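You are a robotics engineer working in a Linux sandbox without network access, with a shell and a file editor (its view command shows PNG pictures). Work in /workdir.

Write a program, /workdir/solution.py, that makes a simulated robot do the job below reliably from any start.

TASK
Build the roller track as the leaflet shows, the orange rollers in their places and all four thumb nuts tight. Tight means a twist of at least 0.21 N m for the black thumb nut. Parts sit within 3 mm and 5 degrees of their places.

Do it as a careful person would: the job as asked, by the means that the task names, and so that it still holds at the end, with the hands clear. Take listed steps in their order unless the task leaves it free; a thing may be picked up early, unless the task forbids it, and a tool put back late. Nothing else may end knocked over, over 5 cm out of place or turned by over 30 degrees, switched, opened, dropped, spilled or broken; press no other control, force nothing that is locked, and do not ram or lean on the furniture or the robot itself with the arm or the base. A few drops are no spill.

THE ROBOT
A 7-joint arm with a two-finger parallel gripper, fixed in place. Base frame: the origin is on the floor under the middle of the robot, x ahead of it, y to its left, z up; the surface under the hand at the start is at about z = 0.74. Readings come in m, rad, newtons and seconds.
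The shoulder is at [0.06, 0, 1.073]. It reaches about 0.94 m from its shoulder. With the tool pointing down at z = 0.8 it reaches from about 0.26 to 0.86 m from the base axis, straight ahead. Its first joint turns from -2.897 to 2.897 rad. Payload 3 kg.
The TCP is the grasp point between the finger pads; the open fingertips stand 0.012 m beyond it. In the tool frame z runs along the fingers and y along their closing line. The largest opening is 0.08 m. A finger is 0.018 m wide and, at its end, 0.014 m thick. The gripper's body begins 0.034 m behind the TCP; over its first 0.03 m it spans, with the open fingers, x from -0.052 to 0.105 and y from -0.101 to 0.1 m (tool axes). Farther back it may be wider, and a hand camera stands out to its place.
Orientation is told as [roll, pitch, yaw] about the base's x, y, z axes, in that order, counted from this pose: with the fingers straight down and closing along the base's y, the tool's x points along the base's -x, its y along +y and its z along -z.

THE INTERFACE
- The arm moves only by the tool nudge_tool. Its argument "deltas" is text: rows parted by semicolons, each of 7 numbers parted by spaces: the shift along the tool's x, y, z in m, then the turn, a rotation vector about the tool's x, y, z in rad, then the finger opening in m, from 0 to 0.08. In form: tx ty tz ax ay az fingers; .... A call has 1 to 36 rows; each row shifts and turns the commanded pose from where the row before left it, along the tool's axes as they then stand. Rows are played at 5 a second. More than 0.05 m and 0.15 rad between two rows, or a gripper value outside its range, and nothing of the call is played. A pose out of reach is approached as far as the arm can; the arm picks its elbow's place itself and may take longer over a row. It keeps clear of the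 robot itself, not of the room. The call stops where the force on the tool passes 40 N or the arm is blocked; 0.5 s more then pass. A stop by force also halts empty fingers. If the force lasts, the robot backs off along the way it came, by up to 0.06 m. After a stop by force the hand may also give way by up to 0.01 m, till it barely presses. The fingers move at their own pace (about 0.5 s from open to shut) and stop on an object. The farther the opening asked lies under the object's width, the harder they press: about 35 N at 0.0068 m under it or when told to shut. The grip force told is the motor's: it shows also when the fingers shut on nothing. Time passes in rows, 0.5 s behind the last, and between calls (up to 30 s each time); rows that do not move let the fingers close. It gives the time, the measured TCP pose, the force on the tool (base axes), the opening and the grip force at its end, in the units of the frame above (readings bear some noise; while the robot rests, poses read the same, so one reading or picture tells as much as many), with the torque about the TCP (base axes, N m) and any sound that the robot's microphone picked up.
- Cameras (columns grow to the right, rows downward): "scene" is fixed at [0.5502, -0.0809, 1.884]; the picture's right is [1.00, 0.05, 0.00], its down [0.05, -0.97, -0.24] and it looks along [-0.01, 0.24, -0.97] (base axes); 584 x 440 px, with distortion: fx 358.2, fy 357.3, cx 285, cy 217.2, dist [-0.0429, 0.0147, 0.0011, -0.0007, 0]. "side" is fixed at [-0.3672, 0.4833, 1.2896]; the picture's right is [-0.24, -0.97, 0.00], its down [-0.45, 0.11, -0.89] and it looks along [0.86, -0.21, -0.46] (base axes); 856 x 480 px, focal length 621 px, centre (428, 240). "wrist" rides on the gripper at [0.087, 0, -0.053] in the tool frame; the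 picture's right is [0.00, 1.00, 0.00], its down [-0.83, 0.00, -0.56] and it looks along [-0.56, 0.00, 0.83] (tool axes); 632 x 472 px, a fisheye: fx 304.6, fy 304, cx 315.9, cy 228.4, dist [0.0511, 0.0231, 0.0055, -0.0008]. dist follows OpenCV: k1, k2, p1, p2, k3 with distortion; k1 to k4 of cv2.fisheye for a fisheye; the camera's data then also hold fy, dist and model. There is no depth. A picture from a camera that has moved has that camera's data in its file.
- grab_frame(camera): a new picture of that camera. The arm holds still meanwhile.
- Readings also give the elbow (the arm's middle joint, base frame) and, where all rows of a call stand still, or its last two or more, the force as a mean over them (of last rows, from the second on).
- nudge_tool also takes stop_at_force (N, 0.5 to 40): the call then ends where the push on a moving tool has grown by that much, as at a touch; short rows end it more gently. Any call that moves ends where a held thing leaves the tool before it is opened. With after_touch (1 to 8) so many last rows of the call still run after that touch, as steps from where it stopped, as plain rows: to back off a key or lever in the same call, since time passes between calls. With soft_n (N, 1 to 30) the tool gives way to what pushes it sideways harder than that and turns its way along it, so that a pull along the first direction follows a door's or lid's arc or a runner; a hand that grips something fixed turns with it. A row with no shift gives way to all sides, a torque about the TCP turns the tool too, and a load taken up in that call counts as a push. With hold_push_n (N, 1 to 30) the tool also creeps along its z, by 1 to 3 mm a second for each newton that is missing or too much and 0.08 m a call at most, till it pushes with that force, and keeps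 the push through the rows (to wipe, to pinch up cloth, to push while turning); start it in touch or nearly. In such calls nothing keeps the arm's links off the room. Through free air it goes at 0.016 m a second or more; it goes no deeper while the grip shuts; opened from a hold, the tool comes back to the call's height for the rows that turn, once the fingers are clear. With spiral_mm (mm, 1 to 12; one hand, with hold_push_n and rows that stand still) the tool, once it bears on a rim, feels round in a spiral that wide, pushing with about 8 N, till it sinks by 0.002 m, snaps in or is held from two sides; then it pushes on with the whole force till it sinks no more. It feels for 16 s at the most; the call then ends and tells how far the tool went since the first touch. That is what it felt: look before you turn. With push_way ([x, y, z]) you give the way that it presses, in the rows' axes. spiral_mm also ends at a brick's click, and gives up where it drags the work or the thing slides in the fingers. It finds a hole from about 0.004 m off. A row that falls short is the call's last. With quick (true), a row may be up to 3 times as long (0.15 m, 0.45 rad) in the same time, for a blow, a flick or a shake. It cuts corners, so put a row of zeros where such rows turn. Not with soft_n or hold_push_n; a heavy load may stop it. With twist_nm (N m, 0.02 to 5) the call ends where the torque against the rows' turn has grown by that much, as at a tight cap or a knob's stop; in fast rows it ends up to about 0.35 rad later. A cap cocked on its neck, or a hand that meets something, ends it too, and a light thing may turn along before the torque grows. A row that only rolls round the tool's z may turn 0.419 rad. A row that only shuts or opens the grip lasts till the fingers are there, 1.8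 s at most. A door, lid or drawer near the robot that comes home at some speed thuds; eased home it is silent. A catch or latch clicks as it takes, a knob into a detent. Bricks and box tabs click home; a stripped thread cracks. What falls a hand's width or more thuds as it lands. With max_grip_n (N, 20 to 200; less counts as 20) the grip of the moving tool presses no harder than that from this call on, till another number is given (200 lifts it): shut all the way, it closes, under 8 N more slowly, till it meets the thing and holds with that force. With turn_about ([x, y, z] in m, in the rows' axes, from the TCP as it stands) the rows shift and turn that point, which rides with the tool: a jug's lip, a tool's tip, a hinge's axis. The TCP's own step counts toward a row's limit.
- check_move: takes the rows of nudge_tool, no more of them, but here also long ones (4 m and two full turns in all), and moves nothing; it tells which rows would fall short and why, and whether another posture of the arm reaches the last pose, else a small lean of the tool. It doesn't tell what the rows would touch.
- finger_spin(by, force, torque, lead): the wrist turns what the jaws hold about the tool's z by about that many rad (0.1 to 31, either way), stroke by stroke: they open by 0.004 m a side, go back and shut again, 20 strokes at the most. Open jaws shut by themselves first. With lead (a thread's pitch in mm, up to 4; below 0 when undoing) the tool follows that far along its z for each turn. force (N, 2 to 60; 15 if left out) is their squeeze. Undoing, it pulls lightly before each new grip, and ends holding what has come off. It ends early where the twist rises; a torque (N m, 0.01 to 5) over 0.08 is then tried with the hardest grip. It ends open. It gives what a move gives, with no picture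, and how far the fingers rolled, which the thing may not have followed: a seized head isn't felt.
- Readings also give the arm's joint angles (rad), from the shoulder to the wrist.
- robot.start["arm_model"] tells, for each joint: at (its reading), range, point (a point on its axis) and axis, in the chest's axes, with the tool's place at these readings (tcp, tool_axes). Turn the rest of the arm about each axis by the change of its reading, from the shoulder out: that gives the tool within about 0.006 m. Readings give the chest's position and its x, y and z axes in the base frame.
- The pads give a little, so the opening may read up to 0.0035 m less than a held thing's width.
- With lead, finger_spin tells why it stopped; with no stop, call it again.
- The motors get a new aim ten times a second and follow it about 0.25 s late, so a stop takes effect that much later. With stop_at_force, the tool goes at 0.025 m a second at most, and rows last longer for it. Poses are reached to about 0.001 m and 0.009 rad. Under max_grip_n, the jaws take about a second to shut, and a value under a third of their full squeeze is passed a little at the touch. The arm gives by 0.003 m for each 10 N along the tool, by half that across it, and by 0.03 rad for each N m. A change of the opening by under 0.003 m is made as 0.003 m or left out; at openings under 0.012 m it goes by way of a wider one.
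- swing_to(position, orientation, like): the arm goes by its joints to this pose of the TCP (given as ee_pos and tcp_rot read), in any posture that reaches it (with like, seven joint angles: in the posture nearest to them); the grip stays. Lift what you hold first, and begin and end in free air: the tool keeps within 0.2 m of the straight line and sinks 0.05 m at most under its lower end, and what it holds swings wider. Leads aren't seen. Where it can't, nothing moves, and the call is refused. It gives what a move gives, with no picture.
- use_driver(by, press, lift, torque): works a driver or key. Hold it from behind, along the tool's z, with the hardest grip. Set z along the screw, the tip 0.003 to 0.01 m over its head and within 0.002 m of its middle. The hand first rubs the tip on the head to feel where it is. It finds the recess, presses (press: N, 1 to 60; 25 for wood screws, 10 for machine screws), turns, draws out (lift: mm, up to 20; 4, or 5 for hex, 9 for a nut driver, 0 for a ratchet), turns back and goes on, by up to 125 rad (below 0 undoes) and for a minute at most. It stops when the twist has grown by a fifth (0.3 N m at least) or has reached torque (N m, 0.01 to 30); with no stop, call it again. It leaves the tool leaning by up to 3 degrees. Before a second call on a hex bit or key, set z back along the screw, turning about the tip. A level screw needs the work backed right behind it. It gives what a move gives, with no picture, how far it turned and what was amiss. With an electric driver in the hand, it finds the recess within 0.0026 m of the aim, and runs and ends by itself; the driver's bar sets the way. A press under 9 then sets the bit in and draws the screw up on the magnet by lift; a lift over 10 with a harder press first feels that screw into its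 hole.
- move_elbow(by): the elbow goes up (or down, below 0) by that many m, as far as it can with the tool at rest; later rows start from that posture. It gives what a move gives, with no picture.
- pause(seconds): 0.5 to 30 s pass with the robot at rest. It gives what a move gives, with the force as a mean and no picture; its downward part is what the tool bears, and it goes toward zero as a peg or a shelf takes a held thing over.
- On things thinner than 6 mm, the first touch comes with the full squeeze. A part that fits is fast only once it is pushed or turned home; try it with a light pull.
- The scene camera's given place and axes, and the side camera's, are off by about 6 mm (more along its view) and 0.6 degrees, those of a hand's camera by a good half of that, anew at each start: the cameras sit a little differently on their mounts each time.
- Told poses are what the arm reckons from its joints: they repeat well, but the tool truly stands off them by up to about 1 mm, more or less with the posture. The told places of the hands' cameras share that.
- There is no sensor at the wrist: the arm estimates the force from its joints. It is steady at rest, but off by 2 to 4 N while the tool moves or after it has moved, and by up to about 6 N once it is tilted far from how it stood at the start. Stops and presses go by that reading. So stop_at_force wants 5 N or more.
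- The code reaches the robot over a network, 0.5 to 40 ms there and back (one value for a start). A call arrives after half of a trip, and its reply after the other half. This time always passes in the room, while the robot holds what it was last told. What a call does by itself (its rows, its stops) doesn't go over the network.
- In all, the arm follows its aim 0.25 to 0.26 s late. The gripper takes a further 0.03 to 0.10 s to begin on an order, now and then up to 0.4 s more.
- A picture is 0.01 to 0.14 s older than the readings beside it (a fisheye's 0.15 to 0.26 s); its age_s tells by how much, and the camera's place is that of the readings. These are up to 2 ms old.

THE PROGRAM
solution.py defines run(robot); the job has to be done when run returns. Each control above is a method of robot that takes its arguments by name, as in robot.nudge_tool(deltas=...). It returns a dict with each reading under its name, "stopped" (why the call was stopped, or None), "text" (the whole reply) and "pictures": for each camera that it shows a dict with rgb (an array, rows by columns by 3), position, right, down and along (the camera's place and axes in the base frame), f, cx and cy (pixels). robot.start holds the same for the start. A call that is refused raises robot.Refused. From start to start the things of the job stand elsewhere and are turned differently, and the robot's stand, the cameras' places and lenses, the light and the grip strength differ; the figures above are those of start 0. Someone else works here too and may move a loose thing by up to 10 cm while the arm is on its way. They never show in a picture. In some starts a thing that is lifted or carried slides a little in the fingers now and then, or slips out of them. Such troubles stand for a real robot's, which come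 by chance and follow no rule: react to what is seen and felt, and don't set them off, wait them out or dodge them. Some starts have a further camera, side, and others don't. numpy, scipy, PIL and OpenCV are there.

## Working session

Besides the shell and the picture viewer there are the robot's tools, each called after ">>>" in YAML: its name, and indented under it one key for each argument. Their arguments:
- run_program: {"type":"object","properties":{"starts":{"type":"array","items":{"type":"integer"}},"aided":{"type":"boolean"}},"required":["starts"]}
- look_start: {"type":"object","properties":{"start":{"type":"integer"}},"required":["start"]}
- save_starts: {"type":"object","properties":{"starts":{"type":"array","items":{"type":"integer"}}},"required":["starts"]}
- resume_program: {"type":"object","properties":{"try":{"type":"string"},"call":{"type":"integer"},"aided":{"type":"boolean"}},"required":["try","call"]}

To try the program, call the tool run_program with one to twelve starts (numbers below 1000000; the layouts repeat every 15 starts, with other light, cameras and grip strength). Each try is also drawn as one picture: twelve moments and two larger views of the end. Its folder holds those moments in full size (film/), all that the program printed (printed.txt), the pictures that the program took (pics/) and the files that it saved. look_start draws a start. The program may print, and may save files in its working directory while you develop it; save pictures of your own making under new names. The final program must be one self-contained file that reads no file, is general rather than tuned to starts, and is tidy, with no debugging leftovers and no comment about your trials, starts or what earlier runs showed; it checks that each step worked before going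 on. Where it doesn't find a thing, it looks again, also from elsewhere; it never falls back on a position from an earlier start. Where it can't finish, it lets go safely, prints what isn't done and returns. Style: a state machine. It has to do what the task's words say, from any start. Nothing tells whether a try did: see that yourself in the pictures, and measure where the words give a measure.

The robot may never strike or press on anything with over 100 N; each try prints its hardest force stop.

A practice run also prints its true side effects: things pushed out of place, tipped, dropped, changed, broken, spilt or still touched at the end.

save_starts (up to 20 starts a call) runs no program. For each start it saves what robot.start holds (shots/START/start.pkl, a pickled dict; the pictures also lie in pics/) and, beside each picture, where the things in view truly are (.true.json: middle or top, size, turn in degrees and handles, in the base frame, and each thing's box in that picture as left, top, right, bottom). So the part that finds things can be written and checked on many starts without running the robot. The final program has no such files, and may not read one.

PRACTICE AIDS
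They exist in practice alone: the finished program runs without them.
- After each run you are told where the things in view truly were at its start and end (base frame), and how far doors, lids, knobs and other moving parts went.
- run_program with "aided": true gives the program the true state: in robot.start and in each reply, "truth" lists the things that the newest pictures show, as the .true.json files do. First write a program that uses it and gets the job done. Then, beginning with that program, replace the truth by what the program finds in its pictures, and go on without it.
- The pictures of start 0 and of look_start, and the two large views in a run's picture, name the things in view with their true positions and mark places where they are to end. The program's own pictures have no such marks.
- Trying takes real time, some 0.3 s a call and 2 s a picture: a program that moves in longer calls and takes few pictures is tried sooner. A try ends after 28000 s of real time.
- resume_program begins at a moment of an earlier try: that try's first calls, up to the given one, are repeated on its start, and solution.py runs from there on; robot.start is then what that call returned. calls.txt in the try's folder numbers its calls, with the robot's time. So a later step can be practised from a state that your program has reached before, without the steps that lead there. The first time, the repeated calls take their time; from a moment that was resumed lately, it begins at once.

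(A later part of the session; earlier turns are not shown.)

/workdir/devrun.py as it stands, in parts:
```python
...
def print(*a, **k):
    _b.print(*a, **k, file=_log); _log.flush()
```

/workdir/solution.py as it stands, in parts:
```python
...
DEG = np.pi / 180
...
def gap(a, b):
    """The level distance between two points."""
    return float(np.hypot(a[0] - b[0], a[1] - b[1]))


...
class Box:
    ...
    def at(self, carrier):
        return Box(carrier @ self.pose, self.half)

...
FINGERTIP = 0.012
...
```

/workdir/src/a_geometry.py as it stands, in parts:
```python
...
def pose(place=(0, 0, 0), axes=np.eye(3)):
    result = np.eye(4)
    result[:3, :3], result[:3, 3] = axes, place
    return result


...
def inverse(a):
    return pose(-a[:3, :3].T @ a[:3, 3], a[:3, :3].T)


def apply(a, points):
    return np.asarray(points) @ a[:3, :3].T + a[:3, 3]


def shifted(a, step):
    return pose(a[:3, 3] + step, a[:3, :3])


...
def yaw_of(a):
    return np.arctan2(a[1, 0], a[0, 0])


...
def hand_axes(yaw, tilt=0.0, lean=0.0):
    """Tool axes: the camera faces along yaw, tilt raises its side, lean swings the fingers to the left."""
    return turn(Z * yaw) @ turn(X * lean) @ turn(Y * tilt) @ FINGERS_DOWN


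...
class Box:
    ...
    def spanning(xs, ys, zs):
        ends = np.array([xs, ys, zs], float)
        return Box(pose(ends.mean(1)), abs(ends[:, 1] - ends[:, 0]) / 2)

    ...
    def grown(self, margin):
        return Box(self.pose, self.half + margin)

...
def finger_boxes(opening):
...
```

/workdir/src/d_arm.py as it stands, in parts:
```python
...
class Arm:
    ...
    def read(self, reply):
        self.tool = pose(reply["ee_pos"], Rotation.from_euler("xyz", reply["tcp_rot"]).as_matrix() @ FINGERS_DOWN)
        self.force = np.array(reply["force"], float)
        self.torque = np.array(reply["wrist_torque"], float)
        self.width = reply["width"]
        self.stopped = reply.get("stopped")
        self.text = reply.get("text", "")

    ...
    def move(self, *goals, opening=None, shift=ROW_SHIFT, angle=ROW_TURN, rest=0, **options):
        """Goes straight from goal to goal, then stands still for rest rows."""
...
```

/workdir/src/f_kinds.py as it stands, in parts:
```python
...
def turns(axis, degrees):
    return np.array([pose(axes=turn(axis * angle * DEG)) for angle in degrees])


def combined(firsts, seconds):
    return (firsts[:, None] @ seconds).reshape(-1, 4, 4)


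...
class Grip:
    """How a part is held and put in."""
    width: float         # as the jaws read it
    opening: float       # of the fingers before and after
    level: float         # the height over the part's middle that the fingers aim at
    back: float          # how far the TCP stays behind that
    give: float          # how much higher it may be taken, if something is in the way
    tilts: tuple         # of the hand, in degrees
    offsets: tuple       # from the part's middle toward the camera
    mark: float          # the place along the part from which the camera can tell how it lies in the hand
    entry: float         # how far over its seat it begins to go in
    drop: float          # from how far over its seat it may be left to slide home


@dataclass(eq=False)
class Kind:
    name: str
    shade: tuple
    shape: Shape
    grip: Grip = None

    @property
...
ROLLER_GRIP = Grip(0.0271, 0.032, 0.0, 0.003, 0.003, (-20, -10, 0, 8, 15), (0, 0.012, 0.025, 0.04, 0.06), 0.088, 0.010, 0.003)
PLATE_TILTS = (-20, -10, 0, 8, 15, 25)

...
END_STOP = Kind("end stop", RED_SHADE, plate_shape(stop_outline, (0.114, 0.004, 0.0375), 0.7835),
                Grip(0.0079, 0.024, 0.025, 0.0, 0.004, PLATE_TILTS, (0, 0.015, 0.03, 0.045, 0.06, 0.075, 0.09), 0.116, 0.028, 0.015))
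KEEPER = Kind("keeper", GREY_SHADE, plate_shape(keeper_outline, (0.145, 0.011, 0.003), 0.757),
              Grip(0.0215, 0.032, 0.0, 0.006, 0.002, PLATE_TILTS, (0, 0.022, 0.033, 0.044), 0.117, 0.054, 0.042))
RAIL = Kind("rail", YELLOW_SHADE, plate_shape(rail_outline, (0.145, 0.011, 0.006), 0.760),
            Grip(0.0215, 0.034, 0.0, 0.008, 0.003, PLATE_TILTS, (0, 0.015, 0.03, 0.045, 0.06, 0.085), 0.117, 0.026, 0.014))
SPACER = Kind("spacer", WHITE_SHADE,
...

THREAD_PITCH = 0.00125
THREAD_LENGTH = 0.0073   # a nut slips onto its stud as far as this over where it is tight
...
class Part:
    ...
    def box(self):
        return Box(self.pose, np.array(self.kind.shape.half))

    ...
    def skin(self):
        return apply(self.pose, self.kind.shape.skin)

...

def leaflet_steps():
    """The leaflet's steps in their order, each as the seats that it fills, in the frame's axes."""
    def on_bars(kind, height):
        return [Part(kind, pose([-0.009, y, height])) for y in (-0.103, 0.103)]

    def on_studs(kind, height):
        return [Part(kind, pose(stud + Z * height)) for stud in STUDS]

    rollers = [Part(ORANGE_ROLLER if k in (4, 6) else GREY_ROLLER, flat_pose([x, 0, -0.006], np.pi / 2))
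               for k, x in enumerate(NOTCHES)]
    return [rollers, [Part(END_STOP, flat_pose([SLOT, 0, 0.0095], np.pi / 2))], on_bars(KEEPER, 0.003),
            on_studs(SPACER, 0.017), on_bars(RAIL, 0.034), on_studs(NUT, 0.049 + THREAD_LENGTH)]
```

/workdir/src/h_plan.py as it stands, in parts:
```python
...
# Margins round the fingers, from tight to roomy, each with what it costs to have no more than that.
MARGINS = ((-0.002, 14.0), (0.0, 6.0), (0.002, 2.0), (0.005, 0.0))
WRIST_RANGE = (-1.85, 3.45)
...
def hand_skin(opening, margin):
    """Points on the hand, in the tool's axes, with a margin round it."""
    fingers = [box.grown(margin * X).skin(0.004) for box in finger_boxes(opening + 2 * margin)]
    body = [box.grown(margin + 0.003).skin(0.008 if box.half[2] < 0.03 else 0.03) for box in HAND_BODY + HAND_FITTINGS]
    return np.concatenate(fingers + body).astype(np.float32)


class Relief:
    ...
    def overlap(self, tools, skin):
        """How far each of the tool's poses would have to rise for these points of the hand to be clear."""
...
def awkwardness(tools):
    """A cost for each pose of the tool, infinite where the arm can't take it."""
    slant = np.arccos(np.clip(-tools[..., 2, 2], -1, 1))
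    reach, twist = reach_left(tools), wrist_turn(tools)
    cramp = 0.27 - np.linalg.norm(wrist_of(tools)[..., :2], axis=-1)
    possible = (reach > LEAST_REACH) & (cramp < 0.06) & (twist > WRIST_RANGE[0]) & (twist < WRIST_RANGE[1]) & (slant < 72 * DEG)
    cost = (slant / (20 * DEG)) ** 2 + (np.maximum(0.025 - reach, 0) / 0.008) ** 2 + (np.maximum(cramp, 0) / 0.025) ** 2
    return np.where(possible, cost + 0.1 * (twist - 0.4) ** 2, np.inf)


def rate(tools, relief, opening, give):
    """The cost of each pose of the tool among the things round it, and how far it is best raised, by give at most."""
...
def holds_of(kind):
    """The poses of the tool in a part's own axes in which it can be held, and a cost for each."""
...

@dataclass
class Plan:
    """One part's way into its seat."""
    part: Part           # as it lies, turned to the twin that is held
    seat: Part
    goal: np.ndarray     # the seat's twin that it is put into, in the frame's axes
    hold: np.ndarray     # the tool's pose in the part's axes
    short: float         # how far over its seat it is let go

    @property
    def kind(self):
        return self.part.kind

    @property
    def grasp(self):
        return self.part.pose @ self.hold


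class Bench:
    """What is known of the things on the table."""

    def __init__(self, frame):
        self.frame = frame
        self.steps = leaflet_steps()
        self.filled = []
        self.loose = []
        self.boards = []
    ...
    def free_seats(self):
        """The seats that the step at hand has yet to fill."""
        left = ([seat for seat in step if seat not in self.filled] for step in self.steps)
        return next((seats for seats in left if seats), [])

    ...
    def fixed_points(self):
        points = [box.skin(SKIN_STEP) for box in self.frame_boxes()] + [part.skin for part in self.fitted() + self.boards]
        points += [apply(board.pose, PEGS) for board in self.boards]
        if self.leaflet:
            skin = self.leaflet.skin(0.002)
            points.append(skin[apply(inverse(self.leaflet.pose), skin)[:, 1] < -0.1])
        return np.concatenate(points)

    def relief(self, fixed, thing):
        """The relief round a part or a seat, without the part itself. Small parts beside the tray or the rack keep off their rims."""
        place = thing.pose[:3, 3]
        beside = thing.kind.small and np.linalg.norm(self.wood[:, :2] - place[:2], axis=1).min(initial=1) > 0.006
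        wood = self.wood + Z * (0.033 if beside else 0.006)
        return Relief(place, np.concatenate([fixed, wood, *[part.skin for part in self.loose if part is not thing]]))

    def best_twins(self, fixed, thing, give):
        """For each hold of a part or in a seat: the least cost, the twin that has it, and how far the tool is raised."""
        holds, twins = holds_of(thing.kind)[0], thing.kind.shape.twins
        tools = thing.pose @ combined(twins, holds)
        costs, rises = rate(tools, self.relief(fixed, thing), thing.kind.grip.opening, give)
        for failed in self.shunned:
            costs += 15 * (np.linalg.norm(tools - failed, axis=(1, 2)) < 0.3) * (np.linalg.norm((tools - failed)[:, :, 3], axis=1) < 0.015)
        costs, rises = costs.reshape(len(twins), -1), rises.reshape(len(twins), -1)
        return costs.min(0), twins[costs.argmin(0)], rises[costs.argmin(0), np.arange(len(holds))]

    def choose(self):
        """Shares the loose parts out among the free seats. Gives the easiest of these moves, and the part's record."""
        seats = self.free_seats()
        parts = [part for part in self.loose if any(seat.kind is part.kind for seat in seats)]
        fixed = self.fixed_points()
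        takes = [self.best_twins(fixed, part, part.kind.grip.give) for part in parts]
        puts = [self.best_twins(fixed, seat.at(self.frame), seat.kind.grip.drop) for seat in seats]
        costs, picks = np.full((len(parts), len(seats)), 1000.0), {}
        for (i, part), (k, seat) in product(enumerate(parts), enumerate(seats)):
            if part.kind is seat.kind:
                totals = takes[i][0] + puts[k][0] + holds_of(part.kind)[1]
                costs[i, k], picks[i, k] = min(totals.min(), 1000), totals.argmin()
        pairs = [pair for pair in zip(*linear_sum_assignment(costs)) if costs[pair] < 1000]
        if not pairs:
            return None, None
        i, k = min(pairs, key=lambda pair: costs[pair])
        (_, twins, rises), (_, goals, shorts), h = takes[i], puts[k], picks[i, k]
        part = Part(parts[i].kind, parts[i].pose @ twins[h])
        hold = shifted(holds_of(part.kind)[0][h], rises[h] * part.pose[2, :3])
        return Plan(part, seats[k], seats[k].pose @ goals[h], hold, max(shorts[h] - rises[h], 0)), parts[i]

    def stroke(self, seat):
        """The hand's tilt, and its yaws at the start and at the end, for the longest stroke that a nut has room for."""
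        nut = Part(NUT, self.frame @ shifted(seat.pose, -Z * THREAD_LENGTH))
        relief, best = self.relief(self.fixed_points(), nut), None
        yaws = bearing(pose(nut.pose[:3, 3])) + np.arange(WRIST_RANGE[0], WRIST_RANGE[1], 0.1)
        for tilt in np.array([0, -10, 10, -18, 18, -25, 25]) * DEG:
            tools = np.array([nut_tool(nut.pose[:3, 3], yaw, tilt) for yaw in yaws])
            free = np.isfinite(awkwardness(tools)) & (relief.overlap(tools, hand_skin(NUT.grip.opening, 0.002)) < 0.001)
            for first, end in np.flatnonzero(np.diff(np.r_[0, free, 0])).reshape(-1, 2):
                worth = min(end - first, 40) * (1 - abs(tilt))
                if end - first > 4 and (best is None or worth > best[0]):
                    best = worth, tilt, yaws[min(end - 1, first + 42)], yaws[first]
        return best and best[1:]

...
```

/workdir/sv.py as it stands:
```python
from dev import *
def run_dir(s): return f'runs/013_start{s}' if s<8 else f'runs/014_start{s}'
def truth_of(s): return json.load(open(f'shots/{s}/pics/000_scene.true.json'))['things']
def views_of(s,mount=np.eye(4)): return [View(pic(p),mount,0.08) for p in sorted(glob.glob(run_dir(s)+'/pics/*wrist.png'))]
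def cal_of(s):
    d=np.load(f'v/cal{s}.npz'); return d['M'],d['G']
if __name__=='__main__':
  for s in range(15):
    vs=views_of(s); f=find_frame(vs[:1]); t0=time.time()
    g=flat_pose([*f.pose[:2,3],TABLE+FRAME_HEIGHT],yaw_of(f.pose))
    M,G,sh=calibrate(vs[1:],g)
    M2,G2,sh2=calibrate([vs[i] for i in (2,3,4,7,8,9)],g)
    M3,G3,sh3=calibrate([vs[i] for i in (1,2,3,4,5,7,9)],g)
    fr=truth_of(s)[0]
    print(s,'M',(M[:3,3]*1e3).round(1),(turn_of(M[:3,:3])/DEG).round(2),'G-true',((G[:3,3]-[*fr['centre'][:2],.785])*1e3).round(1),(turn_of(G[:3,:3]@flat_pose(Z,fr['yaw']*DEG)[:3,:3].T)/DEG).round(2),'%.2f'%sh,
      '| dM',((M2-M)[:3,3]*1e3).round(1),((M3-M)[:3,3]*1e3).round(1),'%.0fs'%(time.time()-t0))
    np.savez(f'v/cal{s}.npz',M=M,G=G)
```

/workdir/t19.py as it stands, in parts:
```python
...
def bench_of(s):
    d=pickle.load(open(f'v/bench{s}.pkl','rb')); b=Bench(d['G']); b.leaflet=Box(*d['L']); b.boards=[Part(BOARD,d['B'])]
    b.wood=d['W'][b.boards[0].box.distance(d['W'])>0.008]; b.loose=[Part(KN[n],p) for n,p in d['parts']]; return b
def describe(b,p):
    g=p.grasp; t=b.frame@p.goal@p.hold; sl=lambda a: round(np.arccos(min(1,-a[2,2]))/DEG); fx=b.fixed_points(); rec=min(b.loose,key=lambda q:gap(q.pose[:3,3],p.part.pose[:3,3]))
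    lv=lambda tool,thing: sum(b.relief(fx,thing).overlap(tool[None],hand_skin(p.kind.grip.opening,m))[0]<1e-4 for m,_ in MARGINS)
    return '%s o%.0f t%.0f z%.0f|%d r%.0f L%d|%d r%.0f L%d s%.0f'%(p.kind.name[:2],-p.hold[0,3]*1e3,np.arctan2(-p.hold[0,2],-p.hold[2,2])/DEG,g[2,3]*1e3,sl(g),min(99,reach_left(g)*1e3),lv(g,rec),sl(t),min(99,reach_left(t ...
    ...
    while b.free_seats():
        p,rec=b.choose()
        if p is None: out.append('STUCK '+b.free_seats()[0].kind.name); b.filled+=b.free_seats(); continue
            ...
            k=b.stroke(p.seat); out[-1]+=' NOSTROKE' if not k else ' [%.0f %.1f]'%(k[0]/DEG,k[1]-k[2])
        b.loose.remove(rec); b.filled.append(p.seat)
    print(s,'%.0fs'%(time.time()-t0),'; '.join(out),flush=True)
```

```bash
cd /workdir && python - <<'E'
s=open('src/h_plan.py').read()
s=s.replace("MARGINS = ((-0.002, 14.0),","MARGINS = ((-0.003, 14.0),")
s=s.replace('''    fingers = [box.grown(margin * X).skin(0.004) for box in finger_boxes(opening + 2 * margin)]
''','''    fingers = [Box.spanning((-0.009 - margin, 0.009 + margin), (0, 0.014), (-0.034, FINGERTIP)).skin(0.003)]
    fingers[0][:, 1] += opening / 2 + margin + np.interp(fingers[0][:, 2], (-0.023, -0.006), (0.012, 0))
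    fingers.append(fingers[0] * [1, -1, 1])
''')
s=s.replace("return np.where(possible, cost + 0.1 * (twist - 0.4) ** 2, np.inf)","return np.where(possible, cost + (tools[..., 2, 1] / 0.1) ** 2 + 0.1 * (twist - 0.4) ** 2, np.inf)")
s=s.replace('''    def best_twins(self, fixed, thing, give):''','''    def best_twins(self, fixed, thing, give, leans=(0,)):''')
s=s.replace('''        holds, twins = holds_of(thing.kind)[0], thing.kind.shape.twins
''','''        holds, twins = holds_of(thing.kind)[0], combined(turns(X, leans), thing.kind.shape.twins)
''')
s=s.replace('''        for failed in self.shunned:''','''        costs += np.repeat(np.abs(leans), len(costs) // len(leans))
        for failed in self.shunned:''')
s=s.replace("seat.kind.grip.drop) for seat in seats]","seat.kind.grip.drop, seat.kind.grip.leans) for seat in seats]")
open('src/h_plan.py','w').write(s)
s=open('src/f_kinds.py').read()
s=s.replace("may be left to slide home\n","may be left to slide home\n    leans: tuple = (0,)  # by how many degrees it may lean sideways as it goes in\n")
s=s.replace("0.117, 0.054, 0.042))","0.117, 0.054, 0.042, (0, -4, 4, -7, 7)))").replace("0.117, 0.026, 0.014))","0.117, 0.026, 0.014, (0, -3, 3, -6, 6)))")
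s=s.replace("PLATE_TILTS = (-20,","PLATE_TILTS = (-28, -20,").replace("0.06, 0.075, 0.09), 0.116","0.06, 0.075, 0.088, 0.098), 0.116")
open('src/f_kinds.py','w').write(s)
E
export OMP_NUM_THREADS=1; (python t19.py 0 1 2 3 4 5 6 7 > v/o1.txt &  python t19.py 8 9 10 11 12 13 14 > v/o2.txt; wait); cat v/o1.txt v/o2.txt | tr ';' '\n' | grep -v 't-0 z...|0 r[3-9]. L4|0 r[3-9]. L4 s\(.\|1.\)\( .0 4.2.\)\?$' | sed 's/r99 //g; s/t-0 //' | tr '\n' ';' | sed 's/;\([0-9]\)/\n\1/g'
```

```text
0 16s or o-0 z770|0 L1|0 L4 s0; gr o59 t15 z770|15 L2|15 L4 s0; gr o-0 z769|0 r72 L4|0 L1 s0; or o-1 t15 z769|15 L1|15 r90 L4 s0; gr o-0 z769|0 L4|0 L1 s0; gr o-0 z770|0 L1|0 L1 s0; gr o-0 z770|0 L4|0 L1 s0; ke o45 t-10 z763|10 r17 L4|10 L4 s13; sp o2 t-20 z758|20 L4|20 L4 s5; sp o-10 t70 z760|20 L4|70 L3 s0
1 14s or o-0 z769|0 r38 L1|0 r92 L4 s0; gr o-0 z769|0 r81 L1|0 L4 s0; or o11 t15 z769|15 L1|15 r29 L4 s0; gr o-0 z768|0 L4|0 L1 s0; gr o-0 z769|0 L4|0 r82 L1 s0; gr o41 t-10 z769|11 r20 L1|10 L4 s0; gr o26 t-10 z769|22 r15 L4|10 L1 s0; en o98 t-28 z809|28 r14 L4|28 L4 s0; ke o33 z763|0 r74 L4|4 r17 L4 s15; sp o1 t-8 z756|8 L4|8 L4 s8; sp o1 t-15 z757|15 L4|15 L4 s6; sp o2 t-20 z761|20 L3|20 r24 L4 s2; sp o10 t-50 z760|40 L4|50 r58 L1 s0; ra o61 t-10 z768|10 r22 L4|10 r18 L4 s0; th o0 t-8 z758|19 L4|8 r33 L4 s0 [0 4.2]; th o-1 t30 z759|30 L4|30 r25 L4 s0 [-18 2.1]; th o-1 t30 z760|30 L3|30 r69 L4 s0 [0 4.2]
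2 14s or o-0 z769|0 L1|0 L4 s0; gr o60 z771|5 L2|0 L4 s0; or o-1 t15 z769|15 L1|15 L4 s0; gr o-0 z769|0 L4|0 L1 s0; gr o-0 z768|0 L4|0 L1 s0; gr o-0 z770|0 L1|0 L1 s0; gr o-0 z770|0 L4|0 L1 s0; STUCK keeper; sp o1 t-15 z763|15 L3|15 L4 s0; sp o-8 t70 z758|20 L4|70 L3 s0; th o-0 z755|0 L4|0 L4 s0 [0 1.7]; th o1 t-15 z757|15 L4|15 L4 s0 [0 4.2]
3 14s gr o-0 z769|0 L1|0 L4 s0; gr o-1 t15 z769|15 L1|15 L4 s0; gr o-1 t15 z770|15 r52 L1|15 r72 L4 s0; gr o-0 z770|0 r35 L4|0 L1 s0; or o-0 z769|0 L4|0 L1 s0; gr o-0 z768|0 L1|0 L1 s0; or o-0 z769|0 L4|0 L1 s0; en o30 z809|0 r27 L4|0 L4 s0; sp o-0 z764|0 L4|0 r23 L4 s7; th o-0 z763|0 L4|0 r25 L4 s0 [0 4.2]; th o1 t-20 z764|20 L3|20 L4 s0 [0 4.2]
4 14s gr o25 z765|0 L2|0 L4 s0; or o-1 t15 z769|15 L1|15 L4 s0; gr o11 t15 z773|16 r71 L2|15 L4 s0; gr o-0 z769|0 r66 L4|0 L1 s0; or o-0 z767|0 L1|0 L1 s0; gr o-0 z769|0 L1|0 L1 s0; gr o-0 z769|0 L4|0 L1 s0; ke o19 t25 z762|25 r95 L1|25 L4 s11; STUCK keeper; th o-1 z759|15 L4|0 L4 s0 [0 4.2]; th o-2 t40 z759|40 L3|40 L4 s0 [0 4.2]
5 15s gr o-0 z768|0 L1|0 L4 s0; gr o-1 t15 z769|15 L1|15 L4 s0; gr o-1 t15 z769|15 L1|15 L4 s0; or o-0 z768|0 L4|0 L1 s0; or o-0 z769|0 L1|0 L1 s0; gr o-0 z769|0 L1|0 L1 s0; gr o-0 z769|0 r94 L4|0 L1 s0; en o30 z809|0 r28 L4|0 L4 s0; ke o19 t25 z762|25 r32 L2|25 L4 s12; sp o1 t-8 z756|8 L4|8 L4 s8; th o-3 t20 z759|25 L4|20 L4 s0 [0 4.2]; th o1 t-15 z768|15 L4|15 L4 s0 [0 4.2]
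6 17s gr o25 z769|0 r40 L2|0 L4 s0; or o-0 z768|0 L1|0 L4 s0; gr o-0 z769|0 L4|0 L1 s0; or o-1 t15 z769|15 r62 L1|15 L4 s0; gr o-1 t15 z770|15 r30 L4|15 L4 s0; gr o-0 z769|0 L1|0 L1 s0; gr o-0 z769|0 L4|0 L1 s0; sp o2 t-20 z758|20 L4|20 L4 s6; sp o1 t-15 z757|15 L2|15 L4 s7; th o0 t-8 z756|8 L4|8 r98 L4 s0 [0 4.2]; th o-1 t20 z768|20 L4|20 L4 s0 [0 4.2]
7 15s gr o24 t15 z768|15 L2|15 L4 s0; gr o-0 z769|0 L1|0 L4 s0; or o-1 t15 z768|15 L4|15 r76 L4 s0; or o-0 z770|0 r77 L1|0 L4 s0; gr o-0 z770|0 L4|0 L1 s0; gr o39 t15 z770|15 r37 L2|15 L1 s0; gr o26 t-10 z769|11 r22 L4|10 L1 s0; STUCK keeper; sp o-0 z757|0 L3|0 r45 L4 s7; sp o1 t-8 z757|8 L4|8 L4 s7; th o1 t-15 z762|15 L4|15 L4 s0 [0 4.2]; th o2 t-40 z757|6 L2|40 L4 s0 [0 4.2]
8 16s gr o-1 t15 z769|15 r61 L2|15 L4 s0; or o-0 z767|0 L1|0 L4 s0; gr o-0 z768|0 L4|0 L1 s0; or o-0 z768|0 L1|0 L1 s0; gr o-0 z769|0 L4|0 L1 s0; gr o40 z768|0 L2|0 L1 s0; gr o-0 z766|0 L4|0 L1 s0; ke o46 t-20 z763|20 L1|20 L4 s14; sp o1 t-8 z756|8 L4|8 L4 s8; th o1 t-15 z756|15 L3|15 L4 s0 [0 4.2]
9 14s gr o60 z768|0 L2|0 L4 s0; gr o-0 z770|0 r89 L1|0 L4 s0; gr o-0 z770|0 r46 L4|0 L1 s0; or o60 z770|0 L2|0 L1 s0; or o-0 z768|0 L1|0 L1 s0; gr o-0 z770|0 L1|0 L1 s0; gr o-0 z770|0 L4|0 r87 L1 s0; sp o2 t-20 z758|20 L4|20 r67 L4 s5; ra o86 t-10 z756|10 r16 L4|10 L4 s0; th o0 t-8 z756|8 L3|8 r39 L4 s0 [0 4.2]
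10 13s gr o-0 z768|0 L2|0 r84 L4 s0; gr o-1 t15 z768|15 L1|15 r36 L4 s0; or o-0 z768|0 L4|0 r77 L1 s0; or o24 t15 z769|15 r70 L1|15 r26 L4 s0; gr o-0 z769|0 L4|0 r90 L1 s0; gr o-0 z770|0 r50 L1|0 r89 L1 s0; gr o25 z770|0 r24 L4|0 r91 L1 s0; en o30 t-10 z809|10 r35 L4|10 L4 s0; STUCK keeper; sp o-2 t20 z758|20 L4|20 r25 L4 s11; sp o10 t-50 z760|40 L4|50 r72 L1 s2; ra o31 t-10 z769|10 r53 L4|12 r13 L4 s0; th o0 t-8 z755|8 L4|8 r21 L4 s0 [-10 2.3]; th o-2 t40 z759|40 L3|40 r42 L4 s0 [-18 1.5]
11 13s gr o-0 z770|0 L1|0 L4 s0; or o-1 t15 z769|15 L1|15 r54 L4 s0; gr o-1 t15 z770|15 r36 L1|15 r53 L4 s0; gr o-0 z770|0 L4|0 L1 s0; or o-0 z768|0 r30 L1|0 L1 s0; gr o26 t-10 z769|10 r21 L1|10 L1 s0; gr o41 t-20 z769|22 r24 L4|20 L1 s0; ke o33 z763|0 L4|0 r19 L4 s41; ke o46 t-20 z763|20 L3|20 L4 s14; sp o1 t-8 z757|8 L4|8 r38 L4 s8; sp o1 t-8 z756|8 L4|8 r40 L4 s8; ra o30 z768|0 L4|0 r22 L3 s0; th o4 t-30 z760|13 L4|30 r98 L4 s0 [-10 2.7]; th o-1 t30 z759|30 L4|30 r48 L4 s0 [0 4.2]
12 14s gr o-0 z769|0 L2|0 L4 s0; or o-0 z769|0 L1|0 L4 s0; gr o-1 t15 z770|15 r74 L1|15 r85 L4 s0; or o40 z770|0 r36 L2|0 L3 s0; gr o-0 z771|2 L4|0 L1 s0; gr o12 z770|5 r22 L1|0 L1 s0; gr o41 t-10 z769|18 r16 L4|10 L1 s0; sp o1 t-8 z757|8 L4|8 L4 s8; th o-1 z758|15 L4|0 L4 s0 [0 4.2]; th o-2 t30 z759|19 L4|30 L4 s0 [0 4.2]; th o5 t-40 z760|9 L4|40 L4 s0 [0 4.2]
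13 16s gr o-0 z768|0 L2|0 L4 s0; or o-1 t15 z768|15 L1|15 r81 L4 s0; gr o-1 t15 z768|15 L1|15 L4 s0; gr o25 z769|0 r89 L2|0 L1 s0; or o-0 z769|0 L1|0 L1 s0; gr o-0 z771|0 L4|0 L1 s0; gr o-0 z769|0 L4|0 L1 s0; en o45 t-10 z809|10 r26 L4|10 L4 s0; ra o30 z770|0 r25 L4|0 L4 s0; ra o31 t-10 z769|10 r34 L4|10 r62 L4 s0; th o1 t-15 z757|15 L4|15 L4 s0 [0 4.2]
14 17s gr o-0 z769|0 L1|0 L4 s0; or o-1 t15 z768|15 L1|15 L4 s0; gr o-1 t15 z769|15 r82 L1|15 L4 s0; gr o-0 z769|0 L4|0 L1 s0; or o-0 z768|0 L1|0 L1 s0; gr o-0 z768|0 L1|0 L1 s0; gr o-0 z765|0 L4|0 L1 s0; STUCK keeper; sp o1 t-8 z756|8 L4|8 L4 s7; sp o1 t-15 z757|15 L4|15 L4 s6; sp o1 t-8 z756|8 L3|8 L4 s7; th o-1 t10 z756|3 L4|10 r29 L4 s0 [0 4.2]; th o1 t-15 z757|15 L4|15 L4 s0 [0 4.2];
```

```bash
cd /workdir && cat > t21.py <<'E'
from t19 import *
for s in (2,4,7,10,14):
    b=bench_of(s); b.filled=b.steps[0]+b.steps[1]; b.loose=[p for p in b.loose if p.kind in (KEEPER,RAIL,SPACER,NUT)]; fx=b.fixed_points()
    print(s)
    for p in b.loose:
        if p.kind is KEEPER: print('  take',p.pose[2,3].round(4),np.sort(b.best_twins(fx,p,.002)[0])[:3].round(1), 'wood dist',np.linalg.norm(b.wood[:,:2]-p.pose[:2,3],axis=1).min())
    for t in b.steps[2]: print('  put',np.sort(b.best_twins(fx,t.at(b.frame),.042,KEEPER.grip.leans)[0])[:3].round(1))
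E
python t21.py
```

```text
2
  take 0.7566 [0. 0. 0.] wood dist 0.0007245882443944323
  take 0.7566 [inf inf inf] wood dist 0.01636279563831895
  put [1.1 1.3 1.3]
  put [2.6 3.  3.1]
4
  take 0.7569 [inf inf inf] wood dist 0.018685477495424433
  take 0.757 [14.  14.6 15.6] wood dist 0.004389420883709989
  put [1.1 1.4 1.4]
  put [1.2 1.4 1.4]
7
  take 0.757 [0. 0. 0.] wood dist 0.001300272420574563
  take 0.7569 [inf inf inf] wood dist 0.01579202403448217
  put [1.2 1.4 1.4]
  put [1.2 1.4 1.4]
10
  take 0.757 [inf inf inf] wood dist 0.05006111001289861
  take 0.7571 [0.  0.  0.2] wood dist 0.04482122467793584
  put [1.2 1.4 1.4]
  put [13.1 13.2 13.6]
14
  take 0.7568 [0. 0. 0.] wood dist 0.000977569255832869
  take 0.7567 [inf inf inf] wood dist 0.016298411229886456
  put [1.1 1.3 1.4]
  put [1.3 1.4 1.4]
```

```bash
cd /workdir && cat > t21.py <<'E'
from t19 import *
for s in (2,4,7,10,14):
    b=bench_of(s); b.filled=b.steps[0]+b.steps[1]; b.loose=[p for p in b.loose if p.kind in (KEEPER,RAIL,SPACER,NUT)]; fx=b.fixed_points()
    for p in b.loose:
        if p.kind is KEEPER:
            print(s,[apply(inverse(p.pose),q.pose[:3,3]).round(4)[1] for q in b.loose if q is not p and not q.kind.small], p.pose[2,:3].round(3),end=' ')
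            R=b.relief(fx,p); tool=p.pose@pose([-.022,0,.006],hand_axes(0)); print([R.overlap(tool[None],hand_skin(.032,m)).round(4)[0] for m,_ in MARGINS],awkwardness(tool).round(1))
E
python t21.py
```

```text
2 [np.float64(0.2255), np.float64(0.0508), np.float64(-0.0502)] [ 0. -0.  1.] [np.float32(0.0), np.float32(0.0), np.float32(0.0), np.float32(0.0)] inf
2 [np.float64(0.2756), np.float64(0.1009), np.float64(0.0502)] [ 0. -0.  1.] [np.float32(0.037), np.float32(0.04), np.float32(0.042), np.float32(0.045)] inf
4 [np.float64(-0.1002), np.float64(-0.1527), np.float64(-0.0501)] [ 0. -0.  1.] [np.float32(0.0366), np.float32(0.0396), np.float32(0.0416), np.float32(0.0446)] 0.0
4 [np.float64(-0.0501), np.float64(-0.1027), np.float64(0.0501)] [ 0. -0.  1.] [np.float32(0.0204), np.float32(0.0395), np.float32(0.0415), np.float32(0.0445)] 0.0
7 [np.float64(-0.0502), np.float64(-0.0997), np.float64(0.0501)] [-0.  0.  1.] [np.float32(0.0), np.float32(0.0), np.float32(0.0), np.float32(0.0)] 0.0
7 [np.float64(-0.1003), np.float64(-0.1498), np.float64(-0.0501)] [-0. -0.  1.] [np.float32(0.0364), np.float32(0.0394), np.float32(0.0414), np.float32(0.0444)] 0.0
10 [np.float64(-0.1501), np.float64(-0.1), np.float64(-0.05)] [0. 0. 1.] [np.float32(0.0365), np.float32(0.0396), np.float32(0.0416), np.float32(0.0446)] 0.0
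10 [np.float64(-0.1), np.float64(-0.05), np.float64(0.05)] [0. 0. 1.] [np.float32(0.0), np.float32(0.0), np.float32(0.0), np.float32(0.0)] 0.0
14 [np.float64(-0.1001), np.float64(-0.0505), np.float64(0.0501)] [-0.  0.  1.] [np.float32(0.0), np.float32(0.0), np.float32(0.0), np.float32(0.0)] 0.0
14 [np.float64(-0.1502), np.float64(-0.1007), np.float64(-0.0501)] [-0. -0.  1.] [np.float32(0.0366), np.float32(0.0396), np.float32(0.0416), np.float32(0.0446)] 0.0
```

```bash
cd /workdir && cat > t21.py <<'E'
from t19 import *
for s in range(15):
    b=bench_of(s); b.filled=b.steps[0]+b.steps[1]; b.loose=[p for p in b.loose if p.kind in (KEEPER,RAIL,SPACER,NUT)]; fx=b.fixed_points()
    ks=sorted([p for p in b.loose if p.kind is KEEPER],key=lambda p:abs(apply(inverse(b.frame),p.pose[:3,3])[0]))
    p=ks[0]; b.loose.remove(ks[1]); L=inverse(b.frame)@p.pose; R=b.relief(fx,p); res=[]
    for o in np.arange(0,.14,.01):
        for t in (0,-10,10,-20,20,30,40):
            tools=p.pose@combined(turns(Z,(0,180)),np.array([pose([-o,0,.006],hand_axes(0,t*DEG)),pose([o,0,.006],hand_axes(0,t*DEG))]))
            c,_=rate(tools,R,.032,.003)
            if c.min()<5.9+(t/20)**2: res.append((round(o*1e3),t))
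    print(s,(L[:2,3]*1e3).round(),'yaw %.0f'%((yaw_of(L)/DEG)%180-90),res[:4])
E
python t21.py
```

```text
0 [255. -39.] yaw -20 [(30, 10), (40, 0), (40, -10), (40, 10)]
1 [263. -94.] yaw 18 [(0, -20), (10, -10), (10, -20), (20, 0)]
2 [237. -58.] yaw 9 [(60, -20), (70, -10), (70, -20), (80, 0)]
3 [-269.    8.] yaw 32 [(0, 0), (0, -10), (0, 10), (0, -20)]
4 [208.  -1.] yaw -3 [(140, 10), (140, -20)]
5 [266. -16.] yaw -11 [(0, 10), (0, 20), (10, 0), (10, 10)]
6 [269. -72.] yaw 24 [(0, 0), (0, -10), (0, -20), (10, 0)]
7 [227. -98.] yaw -20 [(70, -10), (70, -20), (80, 0), (80, -10)]
8 [233. -86.] yaw -4 [(60, -10), (60, -20), (70, 0), (70, -10)]
9 [-201.  128.] yaw -7 [(10, -20), (20, -10), (20, -20), (30, 0)]
10 [236. -22.] yaw -18 [(140, 30), (140, 40)]
11 [223. -88.] yaw 0 [(50, -20), (60, -10), (60, -20), (70, 0)]
12 [-244.  156.] yaw 11 [(0, 0), (0, -10), (0, 10), (0, -20)]
13 [285.  25.] yaw -20 [(0, 0), (0, -10), (0, 10), (0, -20)]
14 [252. -62.] yaw 5 [(60, -20), (70, -10), (70, -20), (80, 0)]
```

```bash
cd /workdir
python - <<'E'
s=open('src/f_kinds.py').read()
s=s.replace("Grip(0.0215, 0.032, 0.0, 0.006, 0.002,","Grip(0.0215, 0.032, 0.0, 0.006, 0.005,")
s=s.replace("THREAD_PITCH =","SHELVES = [pose([-0.031, y, 0.011]) for y in (-0.03, 0.03)]   # where keepers can wait, on top of the rollers\n\nTHREAD_PITCH =")
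open('src/f_kinds.py','w').write(s)
s=open('src/h_plan.py').read()
a=s.index('    def choose(self):'); b=s.index('    def stroke(self')
s=s[:a]+'''    def best_plan(self, parts, seats):
        """Shares the parts out among the seats, and gives the easiest of these moves, or None."""
        fixed = self.fixed_points()
        takes = [self.best_twins(fixed, part, part.kind.grip.give) for part in parts]
        puts = [self.best_twins(fixed, seat.at(self.frame), seat.kind.grip.drop, seat.kind.grip.leans) if seat.is_seat
                else self.best_twins(fixed, seat.at(self.frame), seat.kind.grip.give) for seat in seats]
        costs, picks = np.full((len(parts), len(seats)), 1000.0), {}
        for (i, part), (k, seat) in product(enumerate(parts), enumerate(seats)):
            if part.kind is seat.kind:
                totals = takes[i][0] + puts[k][0] + holds_of(part.kind)[1]
                costs[i, k], picks[i, k] = min(totals.min(), 1000), totals.argmin()
        pairs = [pair for pair in zip(*linear_sum_assignment(costs)) if costs[pair] < 1000]
        if not pairs:
            return None
        i, k = min(pairs, key=lambda pair: costs[pair])
        part, seat, (_, twins, rises), (_, goals, shorts), h = parts[i], seats[k], takes[i], puts[k], picks[i, k]
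        lying, rise = part.pose @ twins[h], rises[h] if seat.is_seat else max(rises[h], shorts[h])
        hold = shifted(holds_of(part.kind)[0][h], rise * lying[2, :3])
        return Plan(part, seat, lying, seat.pose @ goals[h], hold, max(shorts[h] - rise, 0))

    def choose(self):
        """The next move. A keeper that the end stop would put out of the hand's reach is first laid on the rollers."""
        seats = self.free_seats()
        if seats[0].kind is END_STOP:
            later = np.concatenate([self.fixed_points(), seats[0].at(self.frame).skin])
            shut_in = [part for part in self.loose if part.kind is KEEPER and gap(part.pose[:3, 3], self.frame[:3, 3]) > 0.1
                       and (self.best_twins(later, part, KEEPER.grip.give)[0] + holds_of(KEEPER)[1]).min() > 6]
            shelves = [Place(KEEPER, shelf, False) for shelf in SHELVES
                       if all(gap((self.frame @ shelf)[:3, 3], part.pose[:3, 3]) > 0.045 for part in self.loose)]
            plan = shut_in and self.best_plan(shut_in, shelves)
            if plan:
                return plan
        return self.best_plan([part for part in self.loose if any(seat.kind is part.kind for seat in seats)], seats)

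'''+s[b:]
a=s.index('@dataclass\nclass Plan'); b=s.index('class Bench')
s=s[:a]+'''@dataclass
class Plan:
    """One part's way into its seat."""
    part: Part
    seat: Place
    lying: np.ndarray    # the twin of the part's pose that is held
    goal: np.ndarray     # the twin of the seat that it is put into, in the frame's axes
    hold: np.ndarray     # the tool's pose in the part's axes
    short: float         # how far over its seat it is let go

    @property
    def kind(self):
        return self.part.kind

    @property
    def grasp(self):
        return self.lying @ self.hold


'''+s[b:]
open('src/h_plan.py','w').write(s)
s=open('src/f_kinds.py').read()
s=s.replace('''def leaflet_steps():''','''@dataclass(eq=False)
class Place(Part):
    """Where a part is to go, in the frame's axes: its seat, or somewhere to wait."""
    is_seat: bool = True


def leaflet_steps():''')
a=s.index('def leaflet_steps')
s=s[:a]+s[a:].replace("Part(","Place(").replace(", in the frame's axes.\"",".\"")
open('src/f_kinds.py','w').write(s)
s=open('t19.py').read()
s=s.replace("; rec=min(b.loose,key=lambda q:gap(q.pose[:3,3],p.part.pose[:3,3]))","; rec=p.part").replace("p,rec=b.choose()","p=b.choose()").replace("b.loose.remove(rec); b.filled.append(p.seat)","b.loose.remove(p.part)\n        if p.seat.is_seat: b.filled.append(p.seat)\n        else: b.loose.append(p.seat.at(b.frame)); out[-1]+=' SHELF'")
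open('t19.py','w').write(s)
E
export OMP_NUM_THREADS=1; (python t19.py 0 1 2 3 4 5 6 7 > v/o1.txt &  python t19.py 8 9 10 11 12 13 14 > v/o2.txt; wait); cat v/o1.txt v/o2.txt | tr ';' '\n' | grep '^[0-9]\|^ ke\|STUCK' | sed 's/r99 //g; s/t-0 //; s/s [go]r .*//' | tr '\n' ';' | sed 's/;\([0-9]\)/\n\1/g'
```

```text
0 19; ke o33 z763|0 L4|0 r85 L4 s12; ke o45 t-10 z763|10 r17 L4|10 L4 s13
1 15; ke o33 z763|0 L4|0 L4 s12; ke o33 z763|0 r74 L4|4 r17 L4 s15
2 17; ke o34 t-10 z766|10 L4|10 L4 s0 SHELF; ke o33 z763|0 L4|0 L4 s12; ke o45 t-10 z802|10 L3|10 L4 s23
3 16; ke o33 z763|0 L4|0 L4 s12; ke o33 z763|0 L4|0 r55 L4 s12
4 17; ke o44 z765|0 L4|0 L4 s0 SHELF; ke o-1 t8 z767|8 L2|8 L4 s0 SHELF; ke o44 z804|0 L4|0 L4 s10; ke o44 z804|0 L4|0 L4 s10
5 16; ke o44 z763|0 L4|0 L3 s0 SHELF; ke o33 z763|0 L4|0 L4 s12; ke o44 z802|0 L3|0 r85 L4 s12
6 17; ke o33 z762|0 L4|0 r84 L4 s12; ke o33 z762|0 L4|0 L4 s12
7 18; ke o34 t-10 z766|10 r82 L4|10 L4 s0 SHELF; ke o33 z763|0 L4|0 L4 s12; ke o44 z804|0 L4|0 r66 L4 s10
8 20; ke o44 z765|0 L4|0 L4 s0 SHELF; ke o33 z763|0 L4|0 L4 s12; ke o44 z804|0 L4|0 L4 s10
9 15; ke o33 z763|0 L4|0 L4 s12; ke o33 z762|0 L4|0 r42 L4 s12
10 15; ke o44 z765|0 r72 L3|0 r54 L4 s0 SHELF; ke o33 z763|0 r52 L4|0 L4 s12; ke o44 z804|0 r54 L4|7 r13 L4 s15
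11 15; ke o33 z763|0 L4|0 r19 L4 s41; ke o46 t-20 z763|20 L3|20 L4 s14
12 14; ke o33 z763|0 L4|0 r76 L4 s12; ke o33 z763|0 L4|0 L4 s12
13 15; ke o33 z763|0 r44 L4|0 r68 L4 s12; ke o33 z763|0 r58 L4|0 L4 s12
14 17; ke o44 z765|0 L4|0 L4 s0 SHELF; ke o33 z763|0 L4|0 L4 s12; ke o44 z804|0 L4|0 r70 L4 s10;
```

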